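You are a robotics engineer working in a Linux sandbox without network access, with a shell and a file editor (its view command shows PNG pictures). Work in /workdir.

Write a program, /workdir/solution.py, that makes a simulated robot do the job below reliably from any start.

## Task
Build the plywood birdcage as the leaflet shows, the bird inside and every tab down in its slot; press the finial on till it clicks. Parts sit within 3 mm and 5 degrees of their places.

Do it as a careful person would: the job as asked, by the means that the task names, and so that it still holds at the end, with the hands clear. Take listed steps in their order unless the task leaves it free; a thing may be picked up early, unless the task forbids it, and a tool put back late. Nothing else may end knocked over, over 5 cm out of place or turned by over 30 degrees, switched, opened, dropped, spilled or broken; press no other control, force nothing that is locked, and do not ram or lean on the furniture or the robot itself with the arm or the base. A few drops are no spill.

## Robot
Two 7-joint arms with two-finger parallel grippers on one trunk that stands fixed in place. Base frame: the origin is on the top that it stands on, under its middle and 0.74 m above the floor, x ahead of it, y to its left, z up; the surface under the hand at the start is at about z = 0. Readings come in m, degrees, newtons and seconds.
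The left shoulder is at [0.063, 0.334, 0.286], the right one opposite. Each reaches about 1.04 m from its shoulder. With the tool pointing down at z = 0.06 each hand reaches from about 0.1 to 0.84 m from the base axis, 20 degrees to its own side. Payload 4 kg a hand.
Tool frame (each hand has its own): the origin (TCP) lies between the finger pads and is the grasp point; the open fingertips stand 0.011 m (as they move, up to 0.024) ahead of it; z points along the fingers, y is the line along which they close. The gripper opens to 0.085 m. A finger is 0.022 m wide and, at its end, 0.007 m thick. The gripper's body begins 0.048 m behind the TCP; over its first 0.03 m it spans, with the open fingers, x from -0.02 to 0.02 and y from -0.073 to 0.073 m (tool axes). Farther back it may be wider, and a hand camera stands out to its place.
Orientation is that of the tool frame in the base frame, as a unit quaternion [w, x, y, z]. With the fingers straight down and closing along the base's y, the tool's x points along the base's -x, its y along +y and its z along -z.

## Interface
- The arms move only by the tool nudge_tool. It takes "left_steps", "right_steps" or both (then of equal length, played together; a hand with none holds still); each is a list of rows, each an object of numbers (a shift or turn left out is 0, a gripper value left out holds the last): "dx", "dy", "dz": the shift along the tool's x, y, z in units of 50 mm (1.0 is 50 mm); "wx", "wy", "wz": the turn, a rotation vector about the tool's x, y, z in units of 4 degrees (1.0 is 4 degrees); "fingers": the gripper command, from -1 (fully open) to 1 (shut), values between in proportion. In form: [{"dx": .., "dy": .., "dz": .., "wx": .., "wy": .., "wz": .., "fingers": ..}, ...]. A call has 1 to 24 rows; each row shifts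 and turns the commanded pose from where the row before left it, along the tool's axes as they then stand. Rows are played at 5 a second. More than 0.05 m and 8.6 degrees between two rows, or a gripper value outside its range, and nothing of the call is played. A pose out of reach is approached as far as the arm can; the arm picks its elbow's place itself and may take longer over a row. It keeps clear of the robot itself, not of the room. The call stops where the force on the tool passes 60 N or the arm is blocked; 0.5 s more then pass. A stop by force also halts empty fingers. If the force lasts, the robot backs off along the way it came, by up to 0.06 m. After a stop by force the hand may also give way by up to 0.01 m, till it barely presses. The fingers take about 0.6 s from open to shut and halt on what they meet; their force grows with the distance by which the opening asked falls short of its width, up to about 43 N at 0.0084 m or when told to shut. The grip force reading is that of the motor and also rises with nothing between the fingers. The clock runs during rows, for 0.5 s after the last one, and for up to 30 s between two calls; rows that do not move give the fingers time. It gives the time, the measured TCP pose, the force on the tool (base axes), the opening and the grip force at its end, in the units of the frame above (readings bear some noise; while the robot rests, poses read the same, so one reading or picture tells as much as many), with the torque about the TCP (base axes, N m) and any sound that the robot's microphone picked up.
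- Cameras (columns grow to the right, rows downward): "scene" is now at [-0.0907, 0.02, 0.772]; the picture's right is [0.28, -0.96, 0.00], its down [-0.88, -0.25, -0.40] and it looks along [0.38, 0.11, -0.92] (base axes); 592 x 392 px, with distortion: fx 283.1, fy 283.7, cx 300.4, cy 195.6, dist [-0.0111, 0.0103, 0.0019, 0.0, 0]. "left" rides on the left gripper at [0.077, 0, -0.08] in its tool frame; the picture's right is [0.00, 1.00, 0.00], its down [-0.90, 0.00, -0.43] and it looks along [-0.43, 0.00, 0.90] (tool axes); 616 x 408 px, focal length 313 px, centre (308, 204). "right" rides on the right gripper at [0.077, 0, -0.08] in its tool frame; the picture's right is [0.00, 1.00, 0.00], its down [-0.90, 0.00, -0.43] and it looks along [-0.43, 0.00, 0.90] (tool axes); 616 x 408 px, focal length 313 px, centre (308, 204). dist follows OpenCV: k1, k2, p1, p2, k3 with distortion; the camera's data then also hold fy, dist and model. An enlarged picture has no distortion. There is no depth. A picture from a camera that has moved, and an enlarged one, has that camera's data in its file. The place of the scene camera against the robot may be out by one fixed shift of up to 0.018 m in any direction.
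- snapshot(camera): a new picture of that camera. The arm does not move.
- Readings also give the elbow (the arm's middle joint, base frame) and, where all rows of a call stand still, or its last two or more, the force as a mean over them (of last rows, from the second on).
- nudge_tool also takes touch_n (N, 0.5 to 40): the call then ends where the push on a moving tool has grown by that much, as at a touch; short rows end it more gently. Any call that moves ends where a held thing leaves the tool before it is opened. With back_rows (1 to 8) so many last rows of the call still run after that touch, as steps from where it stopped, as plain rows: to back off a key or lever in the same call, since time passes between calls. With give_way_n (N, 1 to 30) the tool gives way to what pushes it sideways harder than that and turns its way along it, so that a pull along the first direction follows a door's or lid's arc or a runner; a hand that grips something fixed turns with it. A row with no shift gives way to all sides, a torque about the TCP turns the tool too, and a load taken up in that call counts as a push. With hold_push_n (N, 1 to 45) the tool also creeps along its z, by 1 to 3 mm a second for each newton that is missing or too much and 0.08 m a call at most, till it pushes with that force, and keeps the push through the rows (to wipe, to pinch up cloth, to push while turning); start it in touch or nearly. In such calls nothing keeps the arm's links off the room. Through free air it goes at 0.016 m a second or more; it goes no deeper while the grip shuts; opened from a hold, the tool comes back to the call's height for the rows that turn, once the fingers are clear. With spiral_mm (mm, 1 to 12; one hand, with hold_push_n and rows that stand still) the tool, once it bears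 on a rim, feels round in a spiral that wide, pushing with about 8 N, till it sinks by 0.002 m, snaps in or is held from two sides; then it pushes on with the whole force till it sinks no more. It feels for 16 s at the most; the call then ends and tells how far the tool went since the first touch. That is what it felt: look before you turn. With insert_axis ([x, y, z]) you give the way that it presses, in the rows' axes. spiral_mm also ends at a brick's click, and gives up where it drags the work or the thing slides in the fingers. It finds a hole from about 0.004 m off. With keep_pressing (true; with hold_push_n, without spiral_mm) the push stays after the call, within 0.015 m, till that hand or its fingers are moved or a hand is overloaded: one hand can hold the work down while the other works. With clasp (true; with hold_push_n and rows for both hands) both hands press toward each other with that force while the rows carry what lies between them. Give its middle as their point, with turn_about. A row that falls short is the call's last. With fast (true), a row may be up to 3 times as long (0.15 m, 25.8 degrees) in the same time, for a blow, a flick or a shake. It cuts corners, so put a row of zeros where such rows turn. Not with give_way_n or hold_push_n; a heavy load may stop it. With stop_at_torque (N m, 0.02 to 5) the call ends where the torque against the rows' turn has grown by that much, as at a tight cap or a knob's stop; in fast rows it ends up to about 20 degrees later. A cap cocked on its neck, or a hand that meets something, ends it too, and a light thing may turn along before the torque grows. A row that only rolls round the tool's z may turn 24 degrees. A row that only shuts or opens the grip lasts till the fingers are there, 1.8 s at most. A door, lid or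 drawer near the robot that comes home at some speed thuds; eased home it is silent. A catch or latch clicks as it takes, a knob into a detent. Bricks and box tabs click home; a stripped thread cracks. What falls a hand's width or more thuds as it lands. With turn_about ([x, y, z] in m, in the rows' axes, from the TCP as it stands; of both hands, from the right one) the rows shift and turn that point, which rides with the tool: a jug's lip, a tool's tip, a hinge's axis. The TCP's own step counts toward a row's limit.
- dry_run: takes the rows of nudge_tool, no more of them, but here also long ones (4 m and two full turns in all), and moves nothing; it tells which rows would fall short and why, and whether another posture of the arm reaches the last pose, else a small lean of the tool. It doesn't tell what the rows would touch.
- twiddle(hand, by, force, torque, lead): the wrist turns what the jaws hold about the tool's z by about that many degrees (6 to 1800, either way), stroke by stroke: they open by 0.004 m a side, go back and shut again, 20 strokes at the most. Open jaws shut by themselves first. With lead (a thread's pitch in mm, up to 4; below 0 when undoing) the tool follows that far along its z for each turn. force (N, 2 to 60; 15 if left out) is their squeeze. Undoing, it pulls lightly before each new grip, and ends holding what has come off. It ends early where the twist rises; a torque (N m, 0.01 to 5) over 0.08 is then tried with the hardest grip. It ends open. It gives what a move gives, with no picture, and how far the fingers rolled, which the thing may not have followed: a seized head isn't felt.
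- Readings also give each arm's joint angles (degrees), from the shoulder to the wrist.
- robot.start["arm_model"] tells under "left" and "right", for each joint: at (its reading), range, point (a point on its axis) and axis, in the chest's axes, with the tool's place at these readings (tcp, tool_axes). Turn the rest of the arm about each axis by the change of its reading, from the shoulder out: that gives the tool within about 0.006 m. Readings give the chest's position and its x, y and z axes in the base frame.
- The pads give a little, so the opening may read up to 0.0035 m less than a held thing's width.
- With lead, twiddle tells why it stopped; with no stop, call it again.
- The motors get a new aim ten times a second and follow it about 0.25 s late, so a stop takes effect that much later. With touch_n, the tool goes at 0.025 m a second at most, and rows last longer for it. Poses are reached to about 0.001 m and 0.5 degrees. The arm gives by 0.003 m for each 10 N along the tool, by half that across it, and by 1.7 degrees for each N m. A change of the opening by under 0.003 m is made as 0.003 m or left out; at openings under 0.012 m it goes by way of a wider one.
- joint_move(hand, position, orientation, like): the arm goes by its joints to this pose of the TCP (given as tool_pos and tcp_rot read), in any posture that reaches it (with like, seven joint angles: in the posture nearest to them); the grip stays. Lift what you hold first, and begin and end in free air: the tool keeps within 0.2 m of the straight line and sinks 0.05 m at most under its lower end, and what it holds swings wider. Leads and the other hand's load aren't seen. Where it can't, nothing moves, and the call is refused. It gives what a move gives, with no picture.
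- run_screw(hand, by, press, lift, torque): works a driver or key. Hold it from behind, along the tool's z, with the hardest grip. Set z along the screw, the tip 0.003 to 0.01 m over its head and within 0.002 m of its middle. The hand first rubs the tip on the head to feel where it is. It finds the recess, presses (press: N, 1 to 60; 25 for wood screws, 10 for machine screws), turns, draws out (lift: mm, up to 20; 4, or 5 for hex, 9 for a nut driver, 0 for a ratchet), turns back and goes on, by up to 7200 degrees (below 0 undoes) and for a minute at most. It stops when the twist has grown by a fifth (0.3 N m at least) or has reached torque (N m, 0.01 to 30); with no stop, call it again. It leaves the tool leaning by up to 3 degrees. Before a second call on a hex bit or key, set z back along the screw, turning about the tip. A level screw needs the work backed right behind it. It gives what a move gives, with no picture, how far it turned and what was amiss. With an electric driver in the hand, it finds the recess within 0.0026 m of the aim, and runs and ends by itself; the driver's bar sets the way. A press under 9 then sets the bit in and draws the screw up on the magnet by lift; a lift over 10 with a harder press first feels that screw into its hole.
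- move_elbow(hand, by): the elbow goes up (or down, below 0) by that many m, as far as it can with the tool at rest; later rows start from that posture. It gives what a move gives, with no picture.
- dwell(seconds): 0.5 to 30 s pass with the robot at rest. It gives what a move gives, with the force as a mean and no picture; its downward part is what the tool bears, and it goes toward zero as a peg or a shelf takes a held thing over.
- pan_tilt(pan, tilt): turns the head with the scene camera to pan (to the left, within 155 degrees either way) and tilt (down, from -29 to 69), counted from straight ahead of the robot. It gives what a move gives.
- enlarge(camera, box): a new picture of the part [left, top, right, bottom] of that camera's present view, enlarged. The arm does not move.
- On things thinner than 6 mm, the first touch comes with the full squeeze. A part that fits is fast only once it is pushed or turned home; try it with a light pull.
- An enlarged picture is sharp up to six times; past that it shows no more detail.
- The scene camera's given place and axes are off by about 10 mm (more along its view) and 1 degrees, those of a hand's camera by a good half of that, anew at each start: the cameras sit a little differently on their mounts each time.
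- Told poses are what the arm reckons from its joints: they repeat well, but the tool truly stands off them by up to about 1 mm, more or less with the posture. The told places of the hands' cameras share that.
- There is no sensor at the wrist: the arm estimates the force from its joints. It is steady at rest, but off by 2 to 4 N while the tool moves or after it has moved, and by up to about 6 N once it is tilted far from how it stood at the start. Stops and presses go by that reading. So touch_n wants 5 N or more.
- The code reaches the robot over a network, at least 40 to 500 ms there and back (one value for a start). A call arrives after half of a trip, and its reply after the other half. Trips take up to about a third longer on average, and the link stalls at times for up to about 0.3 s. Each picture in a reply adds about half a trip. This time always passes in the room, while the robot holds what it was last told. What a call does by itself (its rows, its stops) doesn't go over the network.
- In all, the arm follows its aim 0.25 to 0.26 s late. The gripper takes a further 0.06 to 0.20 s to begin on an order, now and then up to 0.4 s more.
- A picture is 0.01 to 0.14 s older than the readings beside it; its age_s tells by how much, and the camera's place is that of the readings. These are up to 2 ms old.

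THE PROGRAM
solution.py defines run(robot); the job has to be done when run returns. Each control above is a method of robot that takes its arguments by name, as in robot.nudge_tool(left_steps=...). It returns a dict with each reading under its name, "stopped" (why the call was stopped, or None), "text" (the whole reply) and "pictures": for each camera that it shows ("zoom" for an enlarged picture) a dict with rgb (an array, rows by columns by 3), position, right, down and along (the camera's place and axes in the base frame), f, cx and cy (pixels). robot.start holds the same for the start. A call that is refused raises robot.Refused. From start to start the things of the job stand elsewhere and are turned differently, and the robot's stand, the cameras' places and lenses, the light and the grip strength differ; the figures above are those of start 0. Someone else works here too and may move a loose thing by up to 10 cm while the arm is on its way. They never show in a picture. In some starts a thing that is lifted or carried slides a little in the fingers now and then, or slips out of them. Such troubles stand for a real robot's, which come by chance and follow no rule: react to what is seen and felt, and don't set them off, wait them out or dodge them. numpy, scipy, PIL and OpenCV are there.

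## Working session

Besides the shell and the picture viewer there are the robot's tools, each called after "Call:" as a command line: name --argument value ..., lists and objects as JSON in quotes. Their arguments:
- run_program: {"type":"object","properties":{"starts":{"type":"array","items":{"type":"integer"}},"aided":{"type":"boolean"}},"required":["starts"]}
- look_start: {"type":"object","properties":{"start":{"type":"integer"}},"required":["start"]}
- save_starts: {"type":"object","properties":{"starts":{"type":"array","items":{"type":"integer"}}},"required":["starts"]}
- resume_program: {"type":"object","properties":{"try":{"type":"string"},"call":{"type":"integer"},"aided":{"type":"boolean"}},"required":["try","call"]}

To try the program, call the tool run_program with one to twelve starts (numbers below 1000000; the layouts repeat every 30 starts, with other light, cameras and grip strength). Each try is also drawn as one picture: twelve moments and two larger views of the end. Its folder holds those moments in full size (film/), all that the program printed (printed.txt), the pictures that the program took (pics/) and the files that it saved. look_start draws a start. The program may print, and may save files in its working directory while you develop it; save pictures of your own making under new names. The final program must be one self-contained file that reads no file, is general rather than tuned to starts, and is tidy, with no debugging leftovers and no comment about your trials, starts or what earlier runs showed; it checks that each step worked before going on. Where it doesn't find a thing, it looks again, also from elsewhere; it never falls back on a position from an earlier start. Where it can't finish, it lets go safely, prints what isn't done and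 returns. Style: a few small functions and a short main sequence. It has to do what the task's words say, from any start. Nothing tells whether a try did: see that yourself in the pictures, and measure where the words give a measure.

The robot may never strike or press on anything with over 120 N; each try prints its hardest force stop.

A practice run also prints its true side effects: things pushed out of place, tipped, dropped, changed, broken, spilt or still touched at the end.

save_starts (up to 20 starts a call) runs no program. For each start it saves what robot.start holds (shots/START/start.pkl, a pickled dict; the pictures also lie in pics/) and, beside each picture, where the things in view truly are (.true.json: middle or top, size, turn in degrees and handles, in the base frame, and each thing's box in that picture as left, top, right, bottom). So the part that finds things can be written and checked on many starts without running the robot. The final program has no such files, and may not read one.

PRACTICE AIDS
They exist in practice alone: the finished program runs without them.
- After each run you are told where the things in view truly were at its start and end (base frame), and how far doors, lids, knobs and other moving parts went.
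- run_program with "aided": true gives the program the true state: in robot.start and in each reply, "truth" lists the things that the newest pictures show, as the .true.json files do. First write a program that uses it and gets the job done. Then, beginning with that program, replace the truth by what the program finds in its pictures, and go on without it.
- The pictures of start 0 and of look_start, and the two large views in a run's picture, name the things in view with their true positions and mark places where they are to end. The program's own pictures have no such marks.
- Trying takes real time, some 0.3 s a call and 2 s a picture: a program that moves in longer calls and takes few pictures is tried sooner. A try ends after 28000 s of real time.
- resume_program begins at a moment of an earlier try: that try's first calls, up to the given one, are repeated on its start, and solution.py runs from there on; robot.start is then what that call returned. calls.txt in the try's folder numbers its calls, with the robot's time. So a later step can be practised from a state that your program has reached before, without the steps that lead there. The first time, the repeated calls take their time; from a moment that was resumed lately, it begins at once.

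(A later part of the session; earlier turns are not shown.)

```bash
cd /workdir; sed -n 1,420p dev/s3.py
```

```text
# ---------------------------------------------------------------- finding things

REGION = np.array([(x, y, 0) for x in (0.08, 0.66) for y in (-0.42, 0.48)])     # where the hands can work
BASES = ("board", "stand", "plinth")


def patches(pic, mask, z):
    """The patches of a mask as rectangles at the level z: pose (long side along y) and area."""
    for contour in cv2.findContours(mask.astype(np.uint8), cv2.RETR_EXTERNAL, cv2.CHAIN_APPROX_NONE)[0]:
        middle, (w, h), angle = cv2.minAreaRect(pic.on_plane(contour[:, 0], z)[:, :2].astype(np.float32))
        yield shift(*middle) @ turn(z=angle + 90 * (w > h)), w * h


def likeness(pic, things, thing):
    """How well the picture shows wood and teal where the thing, with its load, has them: -1 to 1."""
    colour, _, number, firsts = render(pic, things)
    own = np.array([False] + [t.rides_on(thing) for t in things])[np.searchsorted(firsts, number, "right")]
    agreement = np.clip(pic.tint(0, 2) / 0.1, -1, 1) * np.sign(colour[..., 0] - colour[..., 2])
    return agreement[own].sum() / max(1, own.sum())


def best_of(thing, guesses, judge, least=0.0):
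    """Puts the thing at each guess, lets `judge` improve and rate it, and keeps the best. Returns its
    rating; if none reaches `least`, the thing stays where it was and the rating is 0."""
    best = 0.0, thing.pose
    for guess in guesses:
        thing.pose = guess
        rating = judge()
        if rating > max(best[0], least):
            best = rating, thing.pose
    rating, thing.pose = best
    return rating


def lookouts(cell):
    """Ways to take a picture of the table: the scene camera, then the hands' cameras from above."""
    yield cell.overview
    for x, y, yaw in ((0.42, 0.12, 180), (0.42, -0.14, 180), (0.28, 0.12, 0), (0.28, -0.14, 0)):
        hand = cell.hands[y < 0]
        cell.use(hand)
        hand.travel(shift(x, y, 0.32) @ turn(z=yaw) @ DOWN)
        yield hand.look


def find(cell, thing, spot):
    if not any(spot(cell, look, thing) for look in lookouts(cell)):
        raise Trouble(f"the {thing.name} was not found")


def spot_base(cell, look, base):
    """Whether the plinth, the stand or the board shows anywhere in a view of the table."""
    def judge():
        scan(pic, cell.things, base, spread(35, 35, rz=45 if base.name == "plinth" else 12), 5 * MM)
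        return scan(pic, cell.things, base, spread(5, 5, rz=4), 2 * MM) * likeness(pic, cell.things, base)
    pic = look(REGION)
    wood = cv2.morphologyEx((np.abs(pic.tint(0, 2)) > 0.14).astype(np.uint8), cv2.MORPH_OPEN, np.ones((5, 5)))
    area, before = np.prod((base.shape.high - base.shape.low)[:2]), level(base.pose)
    places = [T for T, size in patches(pic, wood, 0.015) if 0.7 * area < size]
    if base.name == "plinth":
        guesses = [T @ turn(z=90 * round(heading((inv(T) @ before)[:, 0]) / 90)) for T in places]
    else:
        guesses = [T @ turn(z=a) for T in places for a in (0, 180)]
    return best_of(base, [before] + guesses, judge, 0.3) > 0


def locate(cell, pic, base, span, wanted=None):
    """Finds a base that stands within `span` of where it was believed. Returns the share of its edges found."""
    def judge():
        scan(pic, cell.things, base, spread(6, 6, rz=3), 1.2 * MM, wanted=wanted)
        return fit(pic, cell.things, base, spread(3, 3, 0.3, 0.03, 0.03, 2), 2.5 * MM, wanted=wanted)
    guesses = [level(base.pose)]
    if span > 10 * MM:
        base.pose = guesses[0]
        scan(pic, cell.things, base, spread(span / MM, span / MM, rz=20), 5 * MM, wanted=wanted)
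        guesses, base.pose = guesses + [base.pose], guesses[0]
    return best_of(base, guesses, judge, 0.45)


def viewpoint(hand, place, wrist, offset):
    """A pose with the fingers down, so far from a place in its own frame, and the wrist rolled by about so much."""
    poses = [shift(*place) @ turn(z=yaw) @ DOWN @ shift(*offset) for yaw in range(0, 360, 10)]
    angles, margin = hand.arm.solve(poses)
    return poses[(np.abs(angles[:, 6] - wrist * DEG) + 10 * (margin < 3 * DEG)).argmin()]


def calibrate(cell, hand, plinth):
    """Works out where the hand's camera really sits, from views of the plinth from all round."""
    def misfit(x):
        true = shift(*x[6:8]) @ level(plinth.pose) @ turn(z=x[8] / DEG)
        errors = [amount(inv(true @ shift(z=0.018)) @ told @ motion(x[:6]) @ seen @ shift(z=0.018)) for told, seen in views]
        return np.r_[(errors / spread(1, 1, 1, 0.4, 0.4, 0.4)).ravel(), x[:6] / spread(40, 40, 40, 8, 8, 8)]
    views = []
    cell.use(hand)
    hand.travel(viewpoint(hand, plinth.pose[:3, 3], -135, (0.025, 0, -TRAVEL_HEIGHT)))
    locate(cell, hand.look(), plinth, 0.11)
    for wrist, aside in product((-135, -45, 45, 135), (-0.06, 0.06)):
        hand.travel(viewpoint(hand, plinth.pose[:3, 3], wrist, (0.025, aside, -0.17)), 0.17)
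        pic = hand.look(plinth.extent(20 * MM))
        scan(pic, cell.things, plinth, spread(25, 25, 15, rz=3), 3 * MM)
        if min(fit(pic, cell.things, plinth, spread(20, 20, 20, 2, 2, 2), reach) for reach in (5 * MM, 2 * MM)) > 0.5:
            views.append((pic.pose, inv(pic.pose) @ plinth.pose))
        plinth.pose = level(plinth.pose)
    if len(views) < 6:
        raise Trouble(f"the {hand.side} camera lost sight of the plinth")
    result = least_squares(misfit, np.zeros(9), x_scale=MM)
    if np.abs(result.fun).max() > 2:
        raise Trouble(f"the {hand.side} camera's views of the plinth disagree")
    hand.mount = hand.mount @ motion(result.x[:6])
    plinth.pose = shift(*result.x[6:8]) @ plinth.pose @ turn(z=result.x[8] / DEG)


def align_overview(cell, plinth):
    """Shifts the scene camera so that it shows the plinth where the hands found it."""
    true = plinth.pose
    if not spot_base(cell, cell.overview, plinth) or norm((true - plinth.pose)[:3, 3]) > 0.05:
        raise Trouble("the scene camera and the hands disagree about the plinth")
    change = shift(*(true - plinth.pose)[:3, 3])
    for name in BASES:
        cell.named(name).pose = change @ cell.named(name).pose
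    cell.correction, plinth.pose = change @ cell.correction, true


def map_clutter(cell, pic):
    """Maps whatever else stands on the table: for each place, how far it lies inside such a thing (below 0: outside)."""
    def largest(mask):
        labels = cv2.connectedComponents(mask.astype(np.uint8), connectivity=4)[1]
        return labels == np.bincount(labels[mask > 0]).argmax()
    shade = np.log(cv2.GaussianBlur(pic.rgb.mean(2), (0, 0), 1) + 10)
    table = largest(cv2.erode((np.hypot(*np.gradient(shade)) < 0.018).astype(np.uint8), np.ones((3, 3))))
    known = cv2.dilate(((render(pic, cell.things)[1] > 0) | (pic.yellow > 0.5)).astype(np.uint8), np.ones((9, 9)))
    free = largest(cv2.dilate(table | known, np.ones((7, 7)))).astype(np.uint8)
    axes = np.arange(0, 0.75, 3 * MM), np.arange(-0.5, 0.55, 3 * MM)
    places = np.dstack(np.meshgrid(*axes, [0], indexing="ij"))
    free = sample(free, pic.pixels(apply(inv(pic.pose), places)), cv2.INTER_NEAREST)
    depth = (distance_transform_edt(1 - free) - distance_transform_edt(free)) * 3 * MM
    cell.clutter = RegularGridInterpolator(axes, depth, bounds_error=False, fill_value=-1)


def ground(cell, place):
    """The height of the table, or of the flat top that lies over it at this place."""
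    tops = [thing for thing in map(cell.named, ("roof frame", *BASES)) if thing.base is not None or thing.name in BASES]
    return max([0.0] + [apply(top.pose, top.shape.high)[2] for top in tops
                        if (np.abs(apply(inv(top.pose), place)[:2]) < top.shape.high[:2]).all()])


def resting(tilt, height):
    """The finial over the origin, with its axis tilted and the middle of its weight that many millimetres up."""
    return shift(z=height * MM) @ turn(y=tilt) @ shift(z=-0.011)


LYING = resting(102, 8.8)
FINIAL_RESTS = [LYING, resting(90, 9), resting(0, 11), resting(180, 17)]


def under(cell, finial):
    """The frame on the ground in which the finial rests."""
    place = apply(finial.pose, np.array([0, 0, 0.011]))
    return shift(*place[:2], ground(cell, place)) @ turn(z=heading(finial.pose[:, 1]) - 90)


def yellow_places(cell, pic):
    """Where something small and yellow rests. The leaflet's drawings of the finial count as clutter."""
    found = [np.r_[T[:2, 3], z] for z in (0, 0.016, 0.114) for T, size in patches(pic, pic.yellow > 0.5, z + 0.01)
             if 120e-6 < size < 1200e-6]
    return [place for place in found if abs(ground(cell, place) - place[2]) < 4 * MM and cell.clutter(place[:2]) < 0.011
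            and (place.clip(REGION[0], REGION[-1]) == place)[:2].all()]


def locate_finial(cell, pic, finial, span):
    """Finds the loose finial within `span` of where it was believed. Returns how well its outline covers the yellow."""
    def judge():
        scan(pic, [finial], finial, spread(6, 6, rz=23 * (abs(finial.pose[2, 2]) < 0.5)), 0.8 * MM, under(cell, finial))
        fit(pic, [finial], finial, spread(3, 3, 0.1, 0, 0.3, 10), 1.5 * MM, under(cell, finial))
        drawn = render(pic, [finial])[1] > 0
        seen = np.isin(labels, labels[drawn & (labels > 0)])
        return (drawn & seen).sum() / max(1, (drawn | seen).sum())
    labels, here = cv2.connectedComponents((pic.yellow > 0.5).astype(np.uint8))[1], under(cell, finial)
    guesses = [here @ rest for rest in FINIAL_RESTS if abs(rest[2, 2] - finial.pose[2, 2]) < 0.5]
    if span > 10 * MM:
        rests = [turn(z=yaw) @ LYING for yaw in range(0, 360, 45)] + FINIAL_RESTS[2:]
        guesses = [shift(*place[:2], ground(cell, place)) @ rest
                   for place in yellow_places(cell, pic) if norm(place[:2] - here[:2, 3]) < span for rest in rests]
    return best_of(finial, guesses, judge, 0.55)


def spot_finial(cell, look, finial):
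    """Whether the finial rests anywhere in a view of the table."""
    before = finial.pose
    for place in sorted(yellow_places(cell, look(REGION)), key=lambda place: norm(place - cell.named("plinth").middle)):
        finial.pose = shift(*place) @ LYING
        if locate_finial(cell, look(finial.extent(0.03)), finial, 0.025):
            return True
    finial.pose = before
    return False


def lying(part, tilts=((0, 0),), step=15):
    """Poses in which the part rests over the origin: at these tilts from lying flat, and turned every way."""
    if part.name == "finial":
        return [turn(z=yaw) @ LYING for yaw in range(0, 360, step)]
    flat = (np.eye(4) if part.name == "roof frame" else inv(UPRIGHT)) @ shift(*-(part.shape.low + part.shape.high) / 2)
    poses = [turn(z=yaw) @ turn(*tilt) @ turn(y=face) @ flat
             for yaw, tilt, face in product(range(0, 360, step), tilts, (0, 180) if part.name == "bird" else (0,))]
    return [shift(z=-apply(T, part.shape.point)[:, 2].min()) @ T for T in poses]


def locate_fallen(cell, pic, part, span):
    """Finds a fallen part within `span` of where it was believed. Returns the share of its edges found."""
    def judge():
        if scan(pic, [part], part, spread(span / MM, span / MM, rz=7), max(span / 10, 1.2 * MM), shift(*part.middle)) < 0.3:
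            return 0.0
        for reach in (span / 6, 2 * MM):
            share = fit(pic, [part], part, spread(1, 1, 0.7, 0.7, 0.7, 1) * span / (3 * MM), reach, shift(*part.middle))
        return share * (apply(part.pose, part.shape.point)[:, 2].min() > -5 * MM)
    if span < 10 * MM:
        return best_of(part, [part.pose], judge, 0.35)
    place = shift(*part.middle[:2], max(ground(cell, part.middle), 0.014) - 0.005)
    for angles, least in (((0, 18), 0.6), ((0, 18, 38, 55, 70, 85), 0.5)):
        tilts = {tilt for a in angles for tilt in ((a, 0), (-a, 0), (0, a), (0, -a))}
        share = best_of(part, [place @ rest for rest in lying(part, tilts)], judge, least)
        if share:
            return share
    return 0.0


def changes(cell, job):
    """Where the scene camera shows something new since the job began, the likeliest place first."""
    pic = cell.overview(REGION)
    new = np.abs(cv2.GaussianBlur(pic.rgb - job.before.rgb, (0, 0), 1)).max(2) > 0.15 * pic.grey.mean()
    new &= cv2.dilate(render(pic, job.berths[:1])[1], np.ones((7, 7))) == 0
    new = cv2.morphologyEx(cv2.erode(new.astype(np.uint8), np.ones((2, 2))), cv2.MORPH_CLOSE, np.ones((7, 7)))
    found = [(size, T[:3, 3]) for T, size in patches(pic, new, 0.015) if size > 200e-6]
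    return [place for _, place in sorted(found, key=lambda patch: -patch[0])
            if min(norm(place[:2] - hand.arm.point[1, :2]) for hand in cell.hands) > 0.16]


def look_down(cell, part):
    """A hand's picture from above of where the part is believed to be."""
    hand = cell.hands[int(part.middle[1] < 0)]
    cell.use(hand)
    hand.travel(viewpoint(hand, part.middle * (1, 1, 0), 0, (0.02, 0, -TRAVEL_HEIGHT)))
    return hand.look(part.extent(0.035) if part.name == "finial" else part.middle + 0.085 * np.c_[box(2, 2), np.zeros(4)])


def search(cell, job):
    """Finds a loose part, and notes if it has dropped into its seat or back into its home."""
    part = job.part
    if part.name == "finial":
        if part.middle[0] < 0 or not locate_finial(cell, look_down(cell, part), part, 0.04):
            find(cell, part, spot_finial)
            if not locate_finial(cell, look_down(cell, part), part, 0.04):
                raise Trouble("the finial is not where it was")
        return
    home, seat = job.berths[0], job.places[0]
    for place in [*changes(cell, job)[:3], seat.middle, (seat.middle + home.middle) / 2, home.middle]:
        part.pose = shift(*place - part.middle) @ part.pose
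        if locate_fallen(cell, look_down(cell, part), part, 0.03):
            for berth in filter(part.coincides, job.berths):
                part.put(berth.base, berth.pose)
            return
    part.put(home.base, home.pose)
    raise Trouble(f"the {part.name} was not found")


def sight(cell, hand, thing, span, wanted=None):
    """Looks for a thing that is not held, with whatever it stands on. Returns the picture."""
    pic, root = hand.look(None if span > 10 * MM else thing.extent(30 * MM)), thing.root
    if not (locate(cell, pic, root, span, wanted) if root.name in BASES else
            (locate_finial if root.name == "finial" else locate_fallen)(cell, pic, root, span)):
        raise Trouble(f"the {root.name} is not where it was")
    return pic


# ---------------------------------------------------------------- choosing a grip

@dataclass(eq=False)
class Handling:
    """How a kind of part is held and put in. Lengths are in millimetres, in the part's frame."""
    grips: list                 # tool poses, the best first
    width: float                # between the fingers
    turns: tuple = (0,)         # degrees about the upright by which the seated part may be turned
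    pegs: list = ()             # the points that enter the seat first; with none, the part is just set down
    play: tuple = (0.4, 0.4)    # how far they may be off, along x and y
    depth: float = 0            # how far the part then sinks
    clear: float = 0            # the height at which it is clear of its seat
    beside: tuple = None        # a place beside the seat where it comes to rest
    aside: tuple = (0, 0, 0)    # where the tool goes, in its own frame, to see the seat past the part
    proud: float = 2.2          # how far it may stand proud of its seat when it is let go
    stands: bool = False        # whether it stands on a flat top between open fingers
    spins: tuple = (0,)         # degrees about its axis by which the part may be taken to be turned
    gape: float = 14            # how much wider than the part the fingers open
    low: bool = False           # whether the part is pinched off the ground


def pinches(places, leans):
    """Grips across the faces of an upright part."""
    return [shift(x * MM, 0, z * MM) @ turn(y=lean) @ turn(z=flip) @ DOWN
            for lean in leans for x, z in places for flip in (0, 180)]


def off_ground(name, frames, width, gape, leans):
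    """The handling of a lying part. The frames lie on the ground under the places where it is pinched,
    with x toward its top; the fingers lean that way, and their corners come down to the ground."""
    grips = [frame @ shift(-0.011 * np.cos(lean * DEG) * np.clip(lean / 45, -1, 1), 0, 0.011 * abs(np.sin(lean * DEG)) + 0.002)
             @ turn(y=lean) @ turn(z=flip) @ DOWN @ shift(z=-fingertip(width * MM))
             for lean in leans for frame in frames for flip in (0, 180)]
    return replace(HANDLING[name], grips=grips, width=width, turns=(0,), beside=None, aside=(0, 0, 0),
                   proud=4, gape=gape, low=True)


def faces(places, thickness):
    """Frames on the ground under these places of a part that lies on its front or its back."""
    return [place @ turn(z=a) @ turn(x=-90) @ turn(z=-90) @ shift(z=-thickness * MM / 2) for place in places for a in (0, 180)]


def bands(angles):
    """Such frames under an arch, so many degrees up from its feet."""
    return faces([turn(z=a) @ shift(0.0415 * np.cos(t * DEG), 0, 0.038 * np.sin(t * DEG)) @ turn(y=-t)
                  for t in angles for a in (0, 180)], 4)


WALL = Handling(pinches([(0, 87)], (0, 12, -12)) + pinches([(0, 87), (20, 87), (-20, 87)], (24, -24, 36, -36)),
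                4, (0, 180), [(-21, 0, -13), (21, 0, -13)], (0.6, 0.45), 13, 13, (6, 6, 13), stands=True)
ARCH = Handling(pinches([(0, 52)], (0, 12, -12)),
                4, (0, 180), [(-41.5, 0, -5), (41.5, 0, -5)], (0.6, 0.35), 5, 5, (0, 8, 5), stands=True)
HANDLING = {
    "bird": Handling(pinches([(0, 58)], (0, 12, -12)), 6, (0,), [(0, 0, -9)], (0.4, 0.4), 9, 9, (6, 6, 9)),
    "door": WALL,
    "side": WALL,
    "roof frame": Handling([turn(z=a) @ shift(0, 0.04, 0.0185) @ turn(z=flip) @ DOWN
                            for a in (0, 90, 180, 270) for flip in (0, 180)], 28, (0, 180),
                           np.c_[np.vstack(fourfold(np.array([(20, 42)]))), np.zeros(4)], (0.4, 0.4), 7, 7, (6, 6, 7), (0, 110, 0)),
    "slotted arch": ARCH,
    "spiked arch": replace(ARCH, grips=pinches([(18, 46), (-18, 46)], (0,)), clear=20, beside=(0, 42, 5)),
    "finial": Handling([shift(z=fingertip(0.018) + 0.001) @ DOWN], 18, range(0, 360, 30), [(0, 0, 0)], (0.4, 0.4), 9, 9,
                       proud=5, spins=range(0, 360, 30)),
}
WALL_HOLDS = [(faces([shift(z=z * MM) for z in (75, 55, 30)], 4), 78, 7), (faces([shift(z=-0.013)], 4), 44, 12)]
ARCH_HOLDS = [(bands([40]), 18.3, 8), (bands([15, 65]), 19, 10)]
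HOLDS = {       # on lying parts: frames, width and gape. The first hold serves to raise the part.
    "bird": [(faces([shift(z=0.016)], 12), 12, 12), (faces([shift(z=0.047) @ turn(y=a) for a in (90, 270)], 6), 26, 12)],
    "door": WALL_HOLDS,
    "side": WALL_HOLDS,
    "roof frame": [([turn(z=a) @ shift(y=0.04) for a in (0, 90, 180, 270)], 28, 12)],
    "slotted arch": ARCH_HOLDS,
    "spiked arch": ARCH_HOLDS,
    "finial": [([inv(LYING)], 18, 14), ([inv(LYING) @ shift(0.003) @ turn(z=a) for a in range(0, 180, 12)], 28, 10)],
}
RAISING = {name: off_ground(name, *holds[0], (0,) if name == "roof frame" else (45, 55, 35)) for name, holds in HOLDS.items()}
RAISING["bird"].turns, RAISING["finial"].turns, RAISING["finial"].spins = range(0, 180, 45), range(0, 360, 30), (0,)
RAISING["finial"].pegs = RAISING["roof frame"].pegs = ()
LAYING = {name: [replace(off_ground(name, *hold, (0,) if k else (0, 20, -20, 45, -45)), pegs=())
                 for k, hold in enumerate(holds)] for name, holds in HOLDS.items()}


@dataclass(eq=False)
class Job:
    """A part, the places where it may go, and the way chosen to put it there."""
    part: Thing
    places: list                # stand-ins for the part
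    guide: list                 # the things by which the seat is sighted, if not by its base
    how: Handling
    berths: list = ()           # all the places that hold such a part up, its home first
    before: Picture = None      # the table as the job began
    tried: list = field(default_factory=list)

    def __post_init__(self):
        self.seats = [place.at(place.base, place.local @ turn(z=a)) for place in self.places for a in self.how.turns]
        self.opening = (self.how.width + self.how.gape) * MM
        self.hand = self.grip = self.seat = self.origin = None

    @property
    def base(self):
        return self.seat.base

    @property
    def held(self):
        return self.hand is not None and self.part.base is self.hand.tool

    def goal(self, height=0.0):
        """The part's pose so many millimetres over its seat."""
        return shift(z=height * MM) @ self.seat.pose

    def over(self, height):
        """The tool's pose that holds the part there."""
        return self.goal(height) @ inv(self.part.local)

    def beside(self, height):
        """The part's pose at that height, a little outside its seat."""
        x, y, _ = np.array(self.how.beside) * MM
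        return self.goal(height) @ shift(x, -y if inv(self.seat.local)[1, 3] > 0 else y)

    def aside(self, grip):
        """The tool's way aside; across the fingers it leads to the side where the part sticks out."""
        x, y, z = np.array(self.how.aside) * MM
        return shift(x, y * np.sign(inv(grip)[1, 3]), z)


def hand_balls(gap):
    """Balls (x, y, z, radius) in the tool's frame that fill the fingers, the body, the camera and the wrist."""
    g, tip = gap / 2 / MM, fingertip(gap) / MM
    finger = [(x, g + 3.5, tip - z, 3.5) for x in (-7.5, 0, 7.5) for z in (3.5, 10)]
    finger += [(0, g + 7, tip - 18, 10), (0, g + 11, tip - 34, 13), (0, g + 20, tip - 55, 17), (0, 50, -63, 22)]
    half = finger + [(0, 20, -63, 22), (77, 28, -88, 23)]
    wrist = [(77, 0, -88, 23)] + [(0, 0, z, 48) for z in range(-115, -330, -40)]
    return np.array(half + [(x, -y, z, r) for x, y, z, r in half] + wrist) * MM


def from_kit(cell, part, points):
    """How far each point is from the robot's columns and from the kit, this part left out."""
    columns = [np.zeros(2)] + [hand.arm.point[1, :2] for hand in cell.hands]
    distance = np.min([norm(points[..., :2] - column, axis=-1) - 0.075 for column in columns], 0)
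    for thing in cell.things[len(cell.hands):]:
        local, shape = apply(inv(thing.pose), points), thing.shape
        if thing.name in BASES:
            distance = np.minimum(distance, norm(local - local.clip(shape.low, shape.high), axis=-1))
        elif thing is not part:
            distance = np.minimum(distance, shape.tree.query(local, distance_upper_bound=0.1)[0])
```

```bash
cd /workdir; sed -n 421,840p dev/s3.py
```

```text
    return distance


def from_clutter(cell, points):
    """How far each point is from the clutter, which is taken to be no steeper than a leaning leaflet."""
    depth = cell.clutter(points[..., :2])
    return np.maximum(-depth, (points[..., 2] - 0.016 - 1.3 * depth) / np.hypot(1, 1.3))


def room(cell, part, poses, balls, clutter):
    """For each tool pose, the least distance of the balls from other things, in radii. The clutter
    is known only roughly, so it never counts for less than 0.9."""
    centres = np.array([apply(T, balls[:, :3]) for T in poses])
    ratio = np.minimum(centres[..., 2], from_kit(cell, part, centres)) / balls[:, 3]
    return np.minimum(ratio, np.maximum(0.9, from_clutter(cell, centres) / balls[:, 3]) if clutter else np.inf).min(1)


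def merit(cell, job, hand, poses, aside=np.eye(4)):
    """How well a hand reaches each tool pose and the way there: 1 at best, below 0 where it can't."""
    rating = np.minimum((room(cell, job.part, poses, hand_balls(job.opening), job.how.low) - 0.85) / 0.3, 1)
    free = np.flatnonzero(rating > 0)
    if len(free):
        way = [pose for T in np.array(poses)[free] for pose in (T, raised(T @ BACK), T @ aside, raised(T @ aside))]
        reach = hand.arm.solve(way)[1].reshape(-1, 4).min(1)
        rating[free] = np.minimum(rating[free], (reach - 3 * DEG) / (15 * DEG))
    return rating


def ratings(cell, job, poses):
    """For each hand, grip, pose and seat: how well the part can be taken from that pose to that seat."""
    table = np.zeros((len(cell.hands), len(job.how.grips), len(poses), len(job.seats)))
    for (h, hand), (k, grip) in product(enumerate(cell.hands), enumerate(job.how.grips)):
        taking = merit(cell, job, hand, np.array(poses) @ grip)
        if taking.max() > 0 and job.seats:
            placing = merit(cell, job, hand, [seat.pose @ grip for seat in job.seats], job.aside(grip))
            table[h, k] = np.minimum(taking[:, None], placing)
    return table


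def plan(cell, job, least=0.0):
    """Chooses the hand, the grip and the seat. Returns whether there is any choice that will do."""
    def appeal(choice):
        h, k, p, s = choice
        way = amount(inv(poses[p]) @ job.seats[s].pose)
        return (table[h, k, p, s] + 0.1 * (cell.hands[h] is cell.working) - 0.1 * np.sqrt(k) - norm(way[:3])
                - 0.03 * norm(way[3:]) - 0.15 * job.tried.count((job.how, h, k, p)))
    poses = [job.part.pose @ turn(z=a) for a in job.how.spins]
    table = ratings(cell, job, poses)
    if (table > least).any():
        h, k, p, s = max(zip(*np.nonzero(table > least)), key=appeal)
        job.hand, job.grip, job.part.pose, job.seat = cell.hands[h], job.how.grips[k], poses[p], job.seats[s]
        job.tried.append((job.how, h, k, p))
    return (table > least).any()


def spare_places(cell, job, rests):
    """Poses on the bare table, near the part and in one of these rests, from which the job can be done with ease."""
    part, spots = job.part, np.array(list(product(np.arange(0.17, 0.58, 0.04), np.arange(-0.32, 0.33, 0.04), [0.01])))
    need = norm(part.shape.high - part.shape.low) / 2 + 0.012
    spots = spots[np.minimum(from_kit(cell, part, spots), from_clutter(cell, spots)) > need]
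    spots, found = spots[norm(spots - part.middle, axis=1).argsort()], []
    for k in range(0, len(spots), 10):
        poses = [shift(x, y) @ rest @ turn(z=a) for x, y, _ in spots[k:k + 10] for rest in rests for a in job.how.spins]
        best = ratings(cell, job, poses).max((0, 1, 3), initial=0).reshape(-1, len(job.how.spins)).max(1)
        found += [T for T, rating in zip(poses[::len(job.how.spins)], best) if rating > 0.5]
        if len(found) >= 8:
            break
    return [part.at(None, T) for T in found]


def moves(cell, job):
    """The job, then moves toward it for a lying part, each with the least rating that it must have. The finial
    is stood up on the table, any other part in a berth; with no room for that, it is first laid elsewhere."""
    yield job, 0
    part, how = job.part, RAISING[job.part.name]
    if part.base is None:
        vacant = [berth for berth in job.berths if all(norm(thing.middle - berth.middle) > 0.02 for thing in cell.things
                                                       if thing is not part and thing.base is not None)]
        places = vacant if len(how.pegs) else job.berths[:2] or spare_places(cell, job, [shift(z=0.008)])
        raising = replace(job, places=places, guide=(), how=how)
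        yield raising, 0.2
        places = spare_places(cell, raising, lying(part, step=30))
        yield from ((replace(job, places=places, how=how), 0) for how in LAYING[part.name])


def next_move(cell, job):
    for move, least in moves(cell, job):
        if plan(cell, move, least):
            return move
    raise Trouble(f"no hand can take the {job.part.name}")


# ---------------------------------------------------------------- handling the parts

def grasp(job):
    """Goes the last way to the part, grips it and lifts it a little."""
    hand, part, grip = job.hand, job.part, job.grip
    hand.move(part.pose @ grip, step=8 * MM, touch_n=8)
    if hand.off(part.pose @ grip) > 3.5 * MM:
        raise Trouble(f"the fingers did not get down to the {part.name}")
    if job.how.low:
        hand.move(shift(z=-0.004) @ hand.pose, step=2 * MM, touch_n=6)
    hand.fingers(0)
    if not min(job.how.width - 3.5, 0.5 * job.how.width) < hand.gap / MM < 1.1 * job.how.width + 1.5:
        raise Trouble(f"the {part.name} was missed")
    part.put(hand.tool, hand.pose @ motion(amount(inv(hand.pose) @ part.pose @ grip) * [1, 0, 1, 0, 1, 0]) @ inv(grip))
    hand.go(shift(z=0.03) @ hand.pose, step=8 * MM)


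def pick(cell, job):
    """Looks at the part, and at its base from high up and from close by, and takes it."""
    hand, part, grip = job.hand, job.part, job.grip
    others = [thing for thing in cell.things if thing.rides_on(part.root) and thing is not part]
    cell.use(hand)
    hand.fingers(job.opening)
    if part.base:
        hand.travel(raised(part.pose @ grip @ BACK))
        sight(cell, hand, part, 0.12, others)
        if merit(cell, job, hand, [part.pose @ grip])[0] < -0.25:
            raise Trouble(f"the {part.name} has been moved")
    hand.travel(raised(part.pose @ grip @ BACK))
    hand.go(part.pose @ grip @ BACK, **({} if part.base else {"touch_n": 10}))
    pic = sight(cell, hand, part, 6 * MM, others)
    if part.base:
        scan(pic, cell.things, part, spread(5, 5, rz=5) if part.name == "roof frame" else spread(rx=3, ry=2), 0.8 * MM)
        if fit(pic, cell.things, part, spread(0.5, 0.5, 0.3, 0.5, 0.5, 0.5), 1.5 * MM) < 0.4:
            part.put(None, part.pose)
            raise Trouble(f"the {part.name} is not in its place")
    job.origin = part.at(part.base, part.local)
    hand.go(part.pose @ grip @ shift(z=-0.04), within=1.2 * MM)
    grasp(job)


def carry(cell, job, goal):
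    """Takes the held part to over a tool pose, no higher than it has to."""
    hand, load = job.hand, apply(job.part.local, job.part.shape.point[::15])
    balls = np.vstack([hand_balls(hand.gap), np.c_[load, np.zeros(len(load))]]) + (0, 0, 0, 0.025)
    cell.use(hand)
    direct = hand.way(hand.pose, goal)
    for height in np.linspace(0.04, TRAVEL_HEIGHT, 12):
        way = [raised(T, height) for T in direct]
        if room(cell, job.part, way, balls, True).min() > 1:
            break
    hand.go(*way, within=4 * MM)


def let_go(job, seat):
    job.hand.fingers(job.opening)
    job.part.put(seat.base, seat.pose)
    job.hand.go(job.hand.pose @ BACK, step=0.02)


def set_down(cell, job, seat):
    """Carries the held part to a place, lowers it till it or the fingers touch, and lets go."""
    hand, goal = job.hand, seat.pose @ inv(job.part.local)
    carry(cell, job, shift(z=0.025) @ goal)
    hand.go(shift(z=0.025) @ goal, step=0.02, touch_n=10)
    hand.move(shift(z=-0.004) @ goal, step=2.5 * MM, touch_n=7)
    let_go(job, seat)


def lower(job, height, force):
    """Lets the held part straight down till it touches, at most to 6 mm under `height`. Returns
    its height over its seat, in millimetres."""
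    def now():
        return (job.part.pose - job.goal())[2, 3] / MM
    job.hand.move(shift(z=(height - 6 - now()) * MM) @ job.hand.pose, step=2.5 * MM, touch_n=force)
    return now()


def feel_slide(job):
    """Sets the held part down beside its seat, to feel how far it has slid in the fingers."""
    part, height = job.part, job.how.beside[2]
    job.hand.go(job.beside(job.how.clear + 28) @ inv(part.local), step=0.02, touch_n=10)
    slide = lower(job, height, 7) - height - 0.5
    if slide < -5:
        raise Trouble(f"the {part.name} met nothing beside its seat")
    part.pose = shift(z=-slide * MM) @ part.pose


def regrip(cell, job):
    """Lets the part that rests beside its seat right itself between the open fingers, and takes it afresh."""
    job.hand.fingers(0.012)
    job.part.put(job.base, job.beside(job.how.beside[2]))
    scan(job.hand.look(job.part.extent(15 * MM)), cell.things, job.part, spread(x=4), 0.4 * MM)
    grasp(job)


def sight_seat(cell, job):
    """Measures the seat in a picture that shows the part as well. Returns the picture."""
    guide = job.guide or [job.base]
    pic = job.hand.look(np.vstack([thing.extent(10 * MM) for thing in (job.part, *guide)]))
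    if not locate(cell, pic, job.base.root, 5 * MM, guide):
        raise Trouble(f"the {job.base.root.name} is not where it was")
    return pic


def measure_plate(cell, job, afresh):
    """Measures the seat, and how the part hangs in the fingers. One that is held off its middle turns as it slides."""
    hand, part = job.hand, job.part
    feel_slide(job)
    lopsided = abs(apply(job.grip, np.array([0, 0, 0.012]))[0]) > 3 * MM
    if job.how.stands and (afresh or lopsided and norm((part.local @ job.grip)[:3, 3]) > 2.2 * MM):
        regrip(cell, job)
        feel_slide(job)
    hand.go(shift(z=0.012) @ hand.pose, job.over(job.how.clear + 12) @ job.aside(job.grip), step=0.02)
    pic, frame = sight_seat(cell, job), shift(*(hand.pose - part.pose)[:3, 3]) @ part.pose
    if job.how.stands:      # seen on edge, it shows only how it sits across the fingers
        fit(pic, cell.things, part, spread(y=0.2, rx=0.2, rz=0.2), 0.8 * MM, frame)
    else:
        scan(pic, cell.things, part, spread(3, ry=3), 0.4 * MM, frame)
        fit(pic, cell.things, part, spread(0.5, 0.2, 0.05, 0.2, 0.5, 0.2), 0.8 * MM, frame)


def measure_raised(cell, job, afresh):
    """Measures the seat, and how a part that was pinched off the ground hangs in the fingers."""
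    job.hand.go(job.over(job.how.clear + 25), step=0.02, touch_n=10)
    pic, frame = sight_seat(cell, job), job.hand.pose @ shift(z=fingertip(job.hand.gap))
    scan(pic, cell.things, job.part, spread(8, 0, 8, ry=10), 1.2 * MM, frame)
    for reach in (3 * MM, 1 * MM):
        fit(pic, cell.things, job.part, spread(2, 0.5, 2, 2, 2, 2), reach, frame)


def measure_finial(cell, job, afresh):
    """Measures the spike, and how far the finial has slid down in the fingers."""
    job.hand.go(job.over(36), step=0.02, touch_n=10)
    pic = sight_seat(cell, job)
    fit(pic, cell.things, job.base, spread(0.2, 0.1), 1 * MM)
    scan(pic, cell.things, job.part, spread(z=11), 0.5 * MM)


def settle(job, height, offset):
    """Brings the held part's pegs over their seat. The arm moves in steps of about a millimetre, so
    this tries neighbouring steps till one is near enough."""
    hand, pegs, play = job.hand, np.array(job.how.pegs) * MM, np.array(job.how.play) * MM
    goal = job.goal(height) @ shift(*np.array(offset) * MM)
    for k in range(14):
        error = inv(goal) @ job.part.pose
        miss, twist = apply(error, pegs) - pegs, amount(error)[3:]
        if (np.abs(miss[:, :2]) < play * (1 + 0.12 * k)).all() and abs(miss[:, 2].mean()) < 1.2 * MM and norm(twist) < 0.8 * DEG:
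            return
        back = np.r_[-miss.mean(0), -twist * (np.abs(twist) > 0.3 * DEG)]
        if norm(back[:3]) < 1.2 * MM:
            back[:3] = 0.7 * back[:3] + np.r_[0.6 * play * (np.cos(2.4 * k), np.sin(2.4 * k)), 0]
        about = goal @ shift(*pegs.mean(0) + miss.mean(0))
        if hand.move(about @ motion(back) @ inv(about) @ hand.pose, step=5 * MM, touch_n=6):
            return


def insert(cell, job):
    """Carries the held part to its seat, lines it up and lets it down; where it misses, it tries close by."""
    hand, how, before = job.hand, job.how, job.goal()
    measure = measure_raised if how.low else measure_plate if how.beside else measure_finial
    carry(cell, job, job.over(how.clear + 40) @ job.aside(job.grip))
    if not how.low:
        sight(cell, hand, job.base, 0.12)
    if norm((job.goal() - before)[:3, 3]) > 0.01:
        carry(cell, job, job.over(how.clear + 40) @ job.aside(job.grip))
    for k, offset in enumerate([(0, 0), (0, 0), (0, 0), (0, 1), (0, -1), (1.2, 0), (-1.2, 0), (2.2, 0), (-2.2, 0)]):
        measure(cell, job, afresh=k in (2, 5))
        hand.go(job.over(how.clear + 8), step=0.02)
        for height in sorted({how.clear, how.depth}, reverse=True):
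            settle(job, height + 4, offset)
        if any(lower(job, 0, force) < how.proud for force in (7, 12)):
            return let_go(job, job.seat)
        hand.go(shift(z=(how.clear + 5) * MM) @ hand.pose, step=5 * MM)
    set_down(cell, job, job.origin)
    raise Trouble(f"the {job.part.name} does not go in")


def press(cell, job):
    """Presses the finial down with the shut fingertips till it clicks."""
    hand, above = job.hand, job.goal(42) @ job.grip
    for force in (15, 22, 30):
        if not cell.clicked:
            hand.go(above, step=0.02, touch_n=10)
            hand.fingers(0)
            hand.move(shift(z=-0.022) @ above, step=2.5 * MM, touch_n=force)
            hand.go(above, step=0.02)
    hand.fingers(job.opening)


def sits_right(cell, job):
    """Looks from aside whether the part sits in its seat as it should."""
    hand, part, start = job.hand, job.part, job.goal(70) @ job.grip
    views = [start @ shift(y=y) for y in (-0.07, 0.07)]
    hand.go(start, views[hand.arm.solve(views)[1].argmax()])
    pic, part.pose = hand.look(np.vstack([job.base.extent(8 * MM), part.extent(12 * MM)])), job.goal()
    locate(cell, pic, part.root, 4 * MM, [t for t in cell.things if t.rides_on(job.base) and t is not part])
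    scan(pic, cell.things, part, spread(z=job.how.depth), 0.5 * MM)
    share = fit(pic, cell.things, part, spread(0.3, 0.2, 1, 0.7, 0.7, 3 if part.name == "bird" else 0.3), 1.5 * MM)
    error = amount(inv(job.goal()) @ part.pose)
    seated = share > 0.35 and abs(error[2]) < 2 * MM and norm(error[3:]) < 3.5 * DEG
    if seated:
        part.pose = job.goal()
    return seated


def finish(cell, job):
    """Presses the part home if it is the finial, and checks it. Returns whether the job is done."""
    if job.hand.off(job.goal() @ job.grip @ BACK) > 0.02:
        cell.use(job.hand)
        job.hand.travel(raised(job.goal() @ job.grip @ job.aside(job.grip)))
        sight(cell, job.hand, job.base, 0.12)
    if job.part.name == "finial":
        press(cell, job)
    return sits_right(cell, job) and (cell.clicked or job.part.name != "finial")


def put_in(cell, job):
    """Takes a job on from wherever it stands, through as many moves as it needs."""
    part = job.part
    job.before = job.before or cell.overview(REGION)
    for _ in range(5):
        if part.base is None:
            search(cell, job)
        if not (cell.move and cell.move.held):
            if part.base and any(map(part.coincides, job.seats)) and finish(cell, job):
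                return
            cell.move, cell.clicked = next_move(cell, job), False
            pick(cell, cell.move)
        if len(cell.move.how.pegs):
            insert(cell, cell.move)
        else:
            set_down(cell, cell.move, cell.move.seat)
    raise Trouble(f"the {part.name} is not in yet")


def regroup(cell):
    """After a step has failed: sees to the grip, gets the hands out of the way and finds the bases afresh."""
    hand, move = cell.working, cell.move
    if move and move.held:
        move.hand.fingers(0)
        if move.hand.gap < 0.8 * MM:
            below = [seat for seat in (move.seat, move.origin) if norm((seat.pose - move.part.pose)[:2, 3]) < 0.01]
            move.part.put(*((below[0].base, below[0].pose) if below else (None, move.part.pose)))
    if move and not move.held and hand is move.hand:
        hand.fingers(max(hand.gap, move.opening))
        hand.move(hand.pose @ BACK, step=0.02)
    hand.go(raised(hand.pose), step=0.02)
    pic = cell.overview(REGION)
    for name in BASES:
        locate(cell, pic, cell.named(name), 0.12)


def persist(cell, step, *arguments):
    """Does a step, in several attempts if need be."""
    for attempt in range(15):
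        try:
            if attempt:
                regroup(cell)
            return step(cell, *arguments)
        except Trouble as trouble:
            print(f"Setback: {trouble}.")
    raise Trouble("too many setbacks")


def withdraw(cell):
    """Sets down whatever is held, and parks the hands."""
    if cell.move and cell.move.held:
        set_down(cell, cell.move, cell.move.origin)
    for hand in cell.hands:
        hand.park()


# ---------------------------------------------------------------- the job

def unpack(cell):
    """Sets up the models of the kit as it comes. Returns the leaflet's steps."""
    def step(part, base, seat, guide=()):
        return Job(part, [part.at(base, seat)], guide, HANDLING[part.name])
    board, stand, plinth = (cell.add(name, None, shift(x=-1) @ turn(z=-90)) for name in BASES)
    walls = [cell.add("side" if k else "door", stand, shift(0, -0.09 + 0.06 * k, 0.018)) for k in range(4)]
    bird, roof, slotted, spiked = (cell.add(name, board, shift(*np.array(place) * MM)) for name, place in (
        ("bird", (-25, 7.5, 14)), ("roof frame", (0, -82.5, 22)),
        ("slotted arch", (0, 62.5, 14)), ("spiked arch", (0, 122.5, 14))))
    jobs = [step(bird, plinth, shift(z=0.018)),
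            *(step(wall, plinth, turn(z=a) @ shift(0, -0.042, 0.018)) for wall, a in zip(walls, (0, 90, 270, 180))),
            step(roof, plinth, shift(z=0.108), walls),
            step(slotted, roof, shift(z=0.006)),
            step(spiked, roof, shift(z=0.006) @ turn(z=90))]
    for job in jobs:
        alike = [job] + [other for other in jobs if other is not job and other.how.pegs is job.how.pegs]
        job.berths = [job.part.at(place.base, place.local @ turn(z=a))
                      for other in alike for place in (other.part, *other.places) for a in (0, 180)]
    return jobs + [step(cell.add("finial", None, shift(x=-1)), spiked, shift(z=0.048), [roof, slotted, spiked])]


def survey(cell):
    """Finds the kit, and gets the three cameras to agree with the arms."""
    plinth = cell.named("plinth")
    for hand in cell.hands:
        persist(cell, lambda _: hand.swing(PARKED))
    for name in BASES:
        persist(cell, find, cell.named(name), spot_base)
    for hand in cell.hands:
        persist(cell, calibrate, hand, plinth)
    persist(cell, align_overview, plinth)
    map_clutter(cell, cell.overview(REGION))
    spot_finial(cell, cell.overview, cell.named("finial"))


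def run(robot):
    cell = Cell(robot)
    jobs = unpack(cell)
    try:
        survey(cell)
        while jobs:
            persist(cell, put_in, jobs[0])
            print(f"The {jobs.pop(0).part.name} is in.")
    except Trouble as trouble:
        print(f"Stopped: {trouble}. Not done: {', '.join(job.part.name for job in jobs)}.")
    try:
        withdraw(cell)
    except Trouble as trouble:
        print(f"The hands could not be withdrawn: {trouble}.")
```

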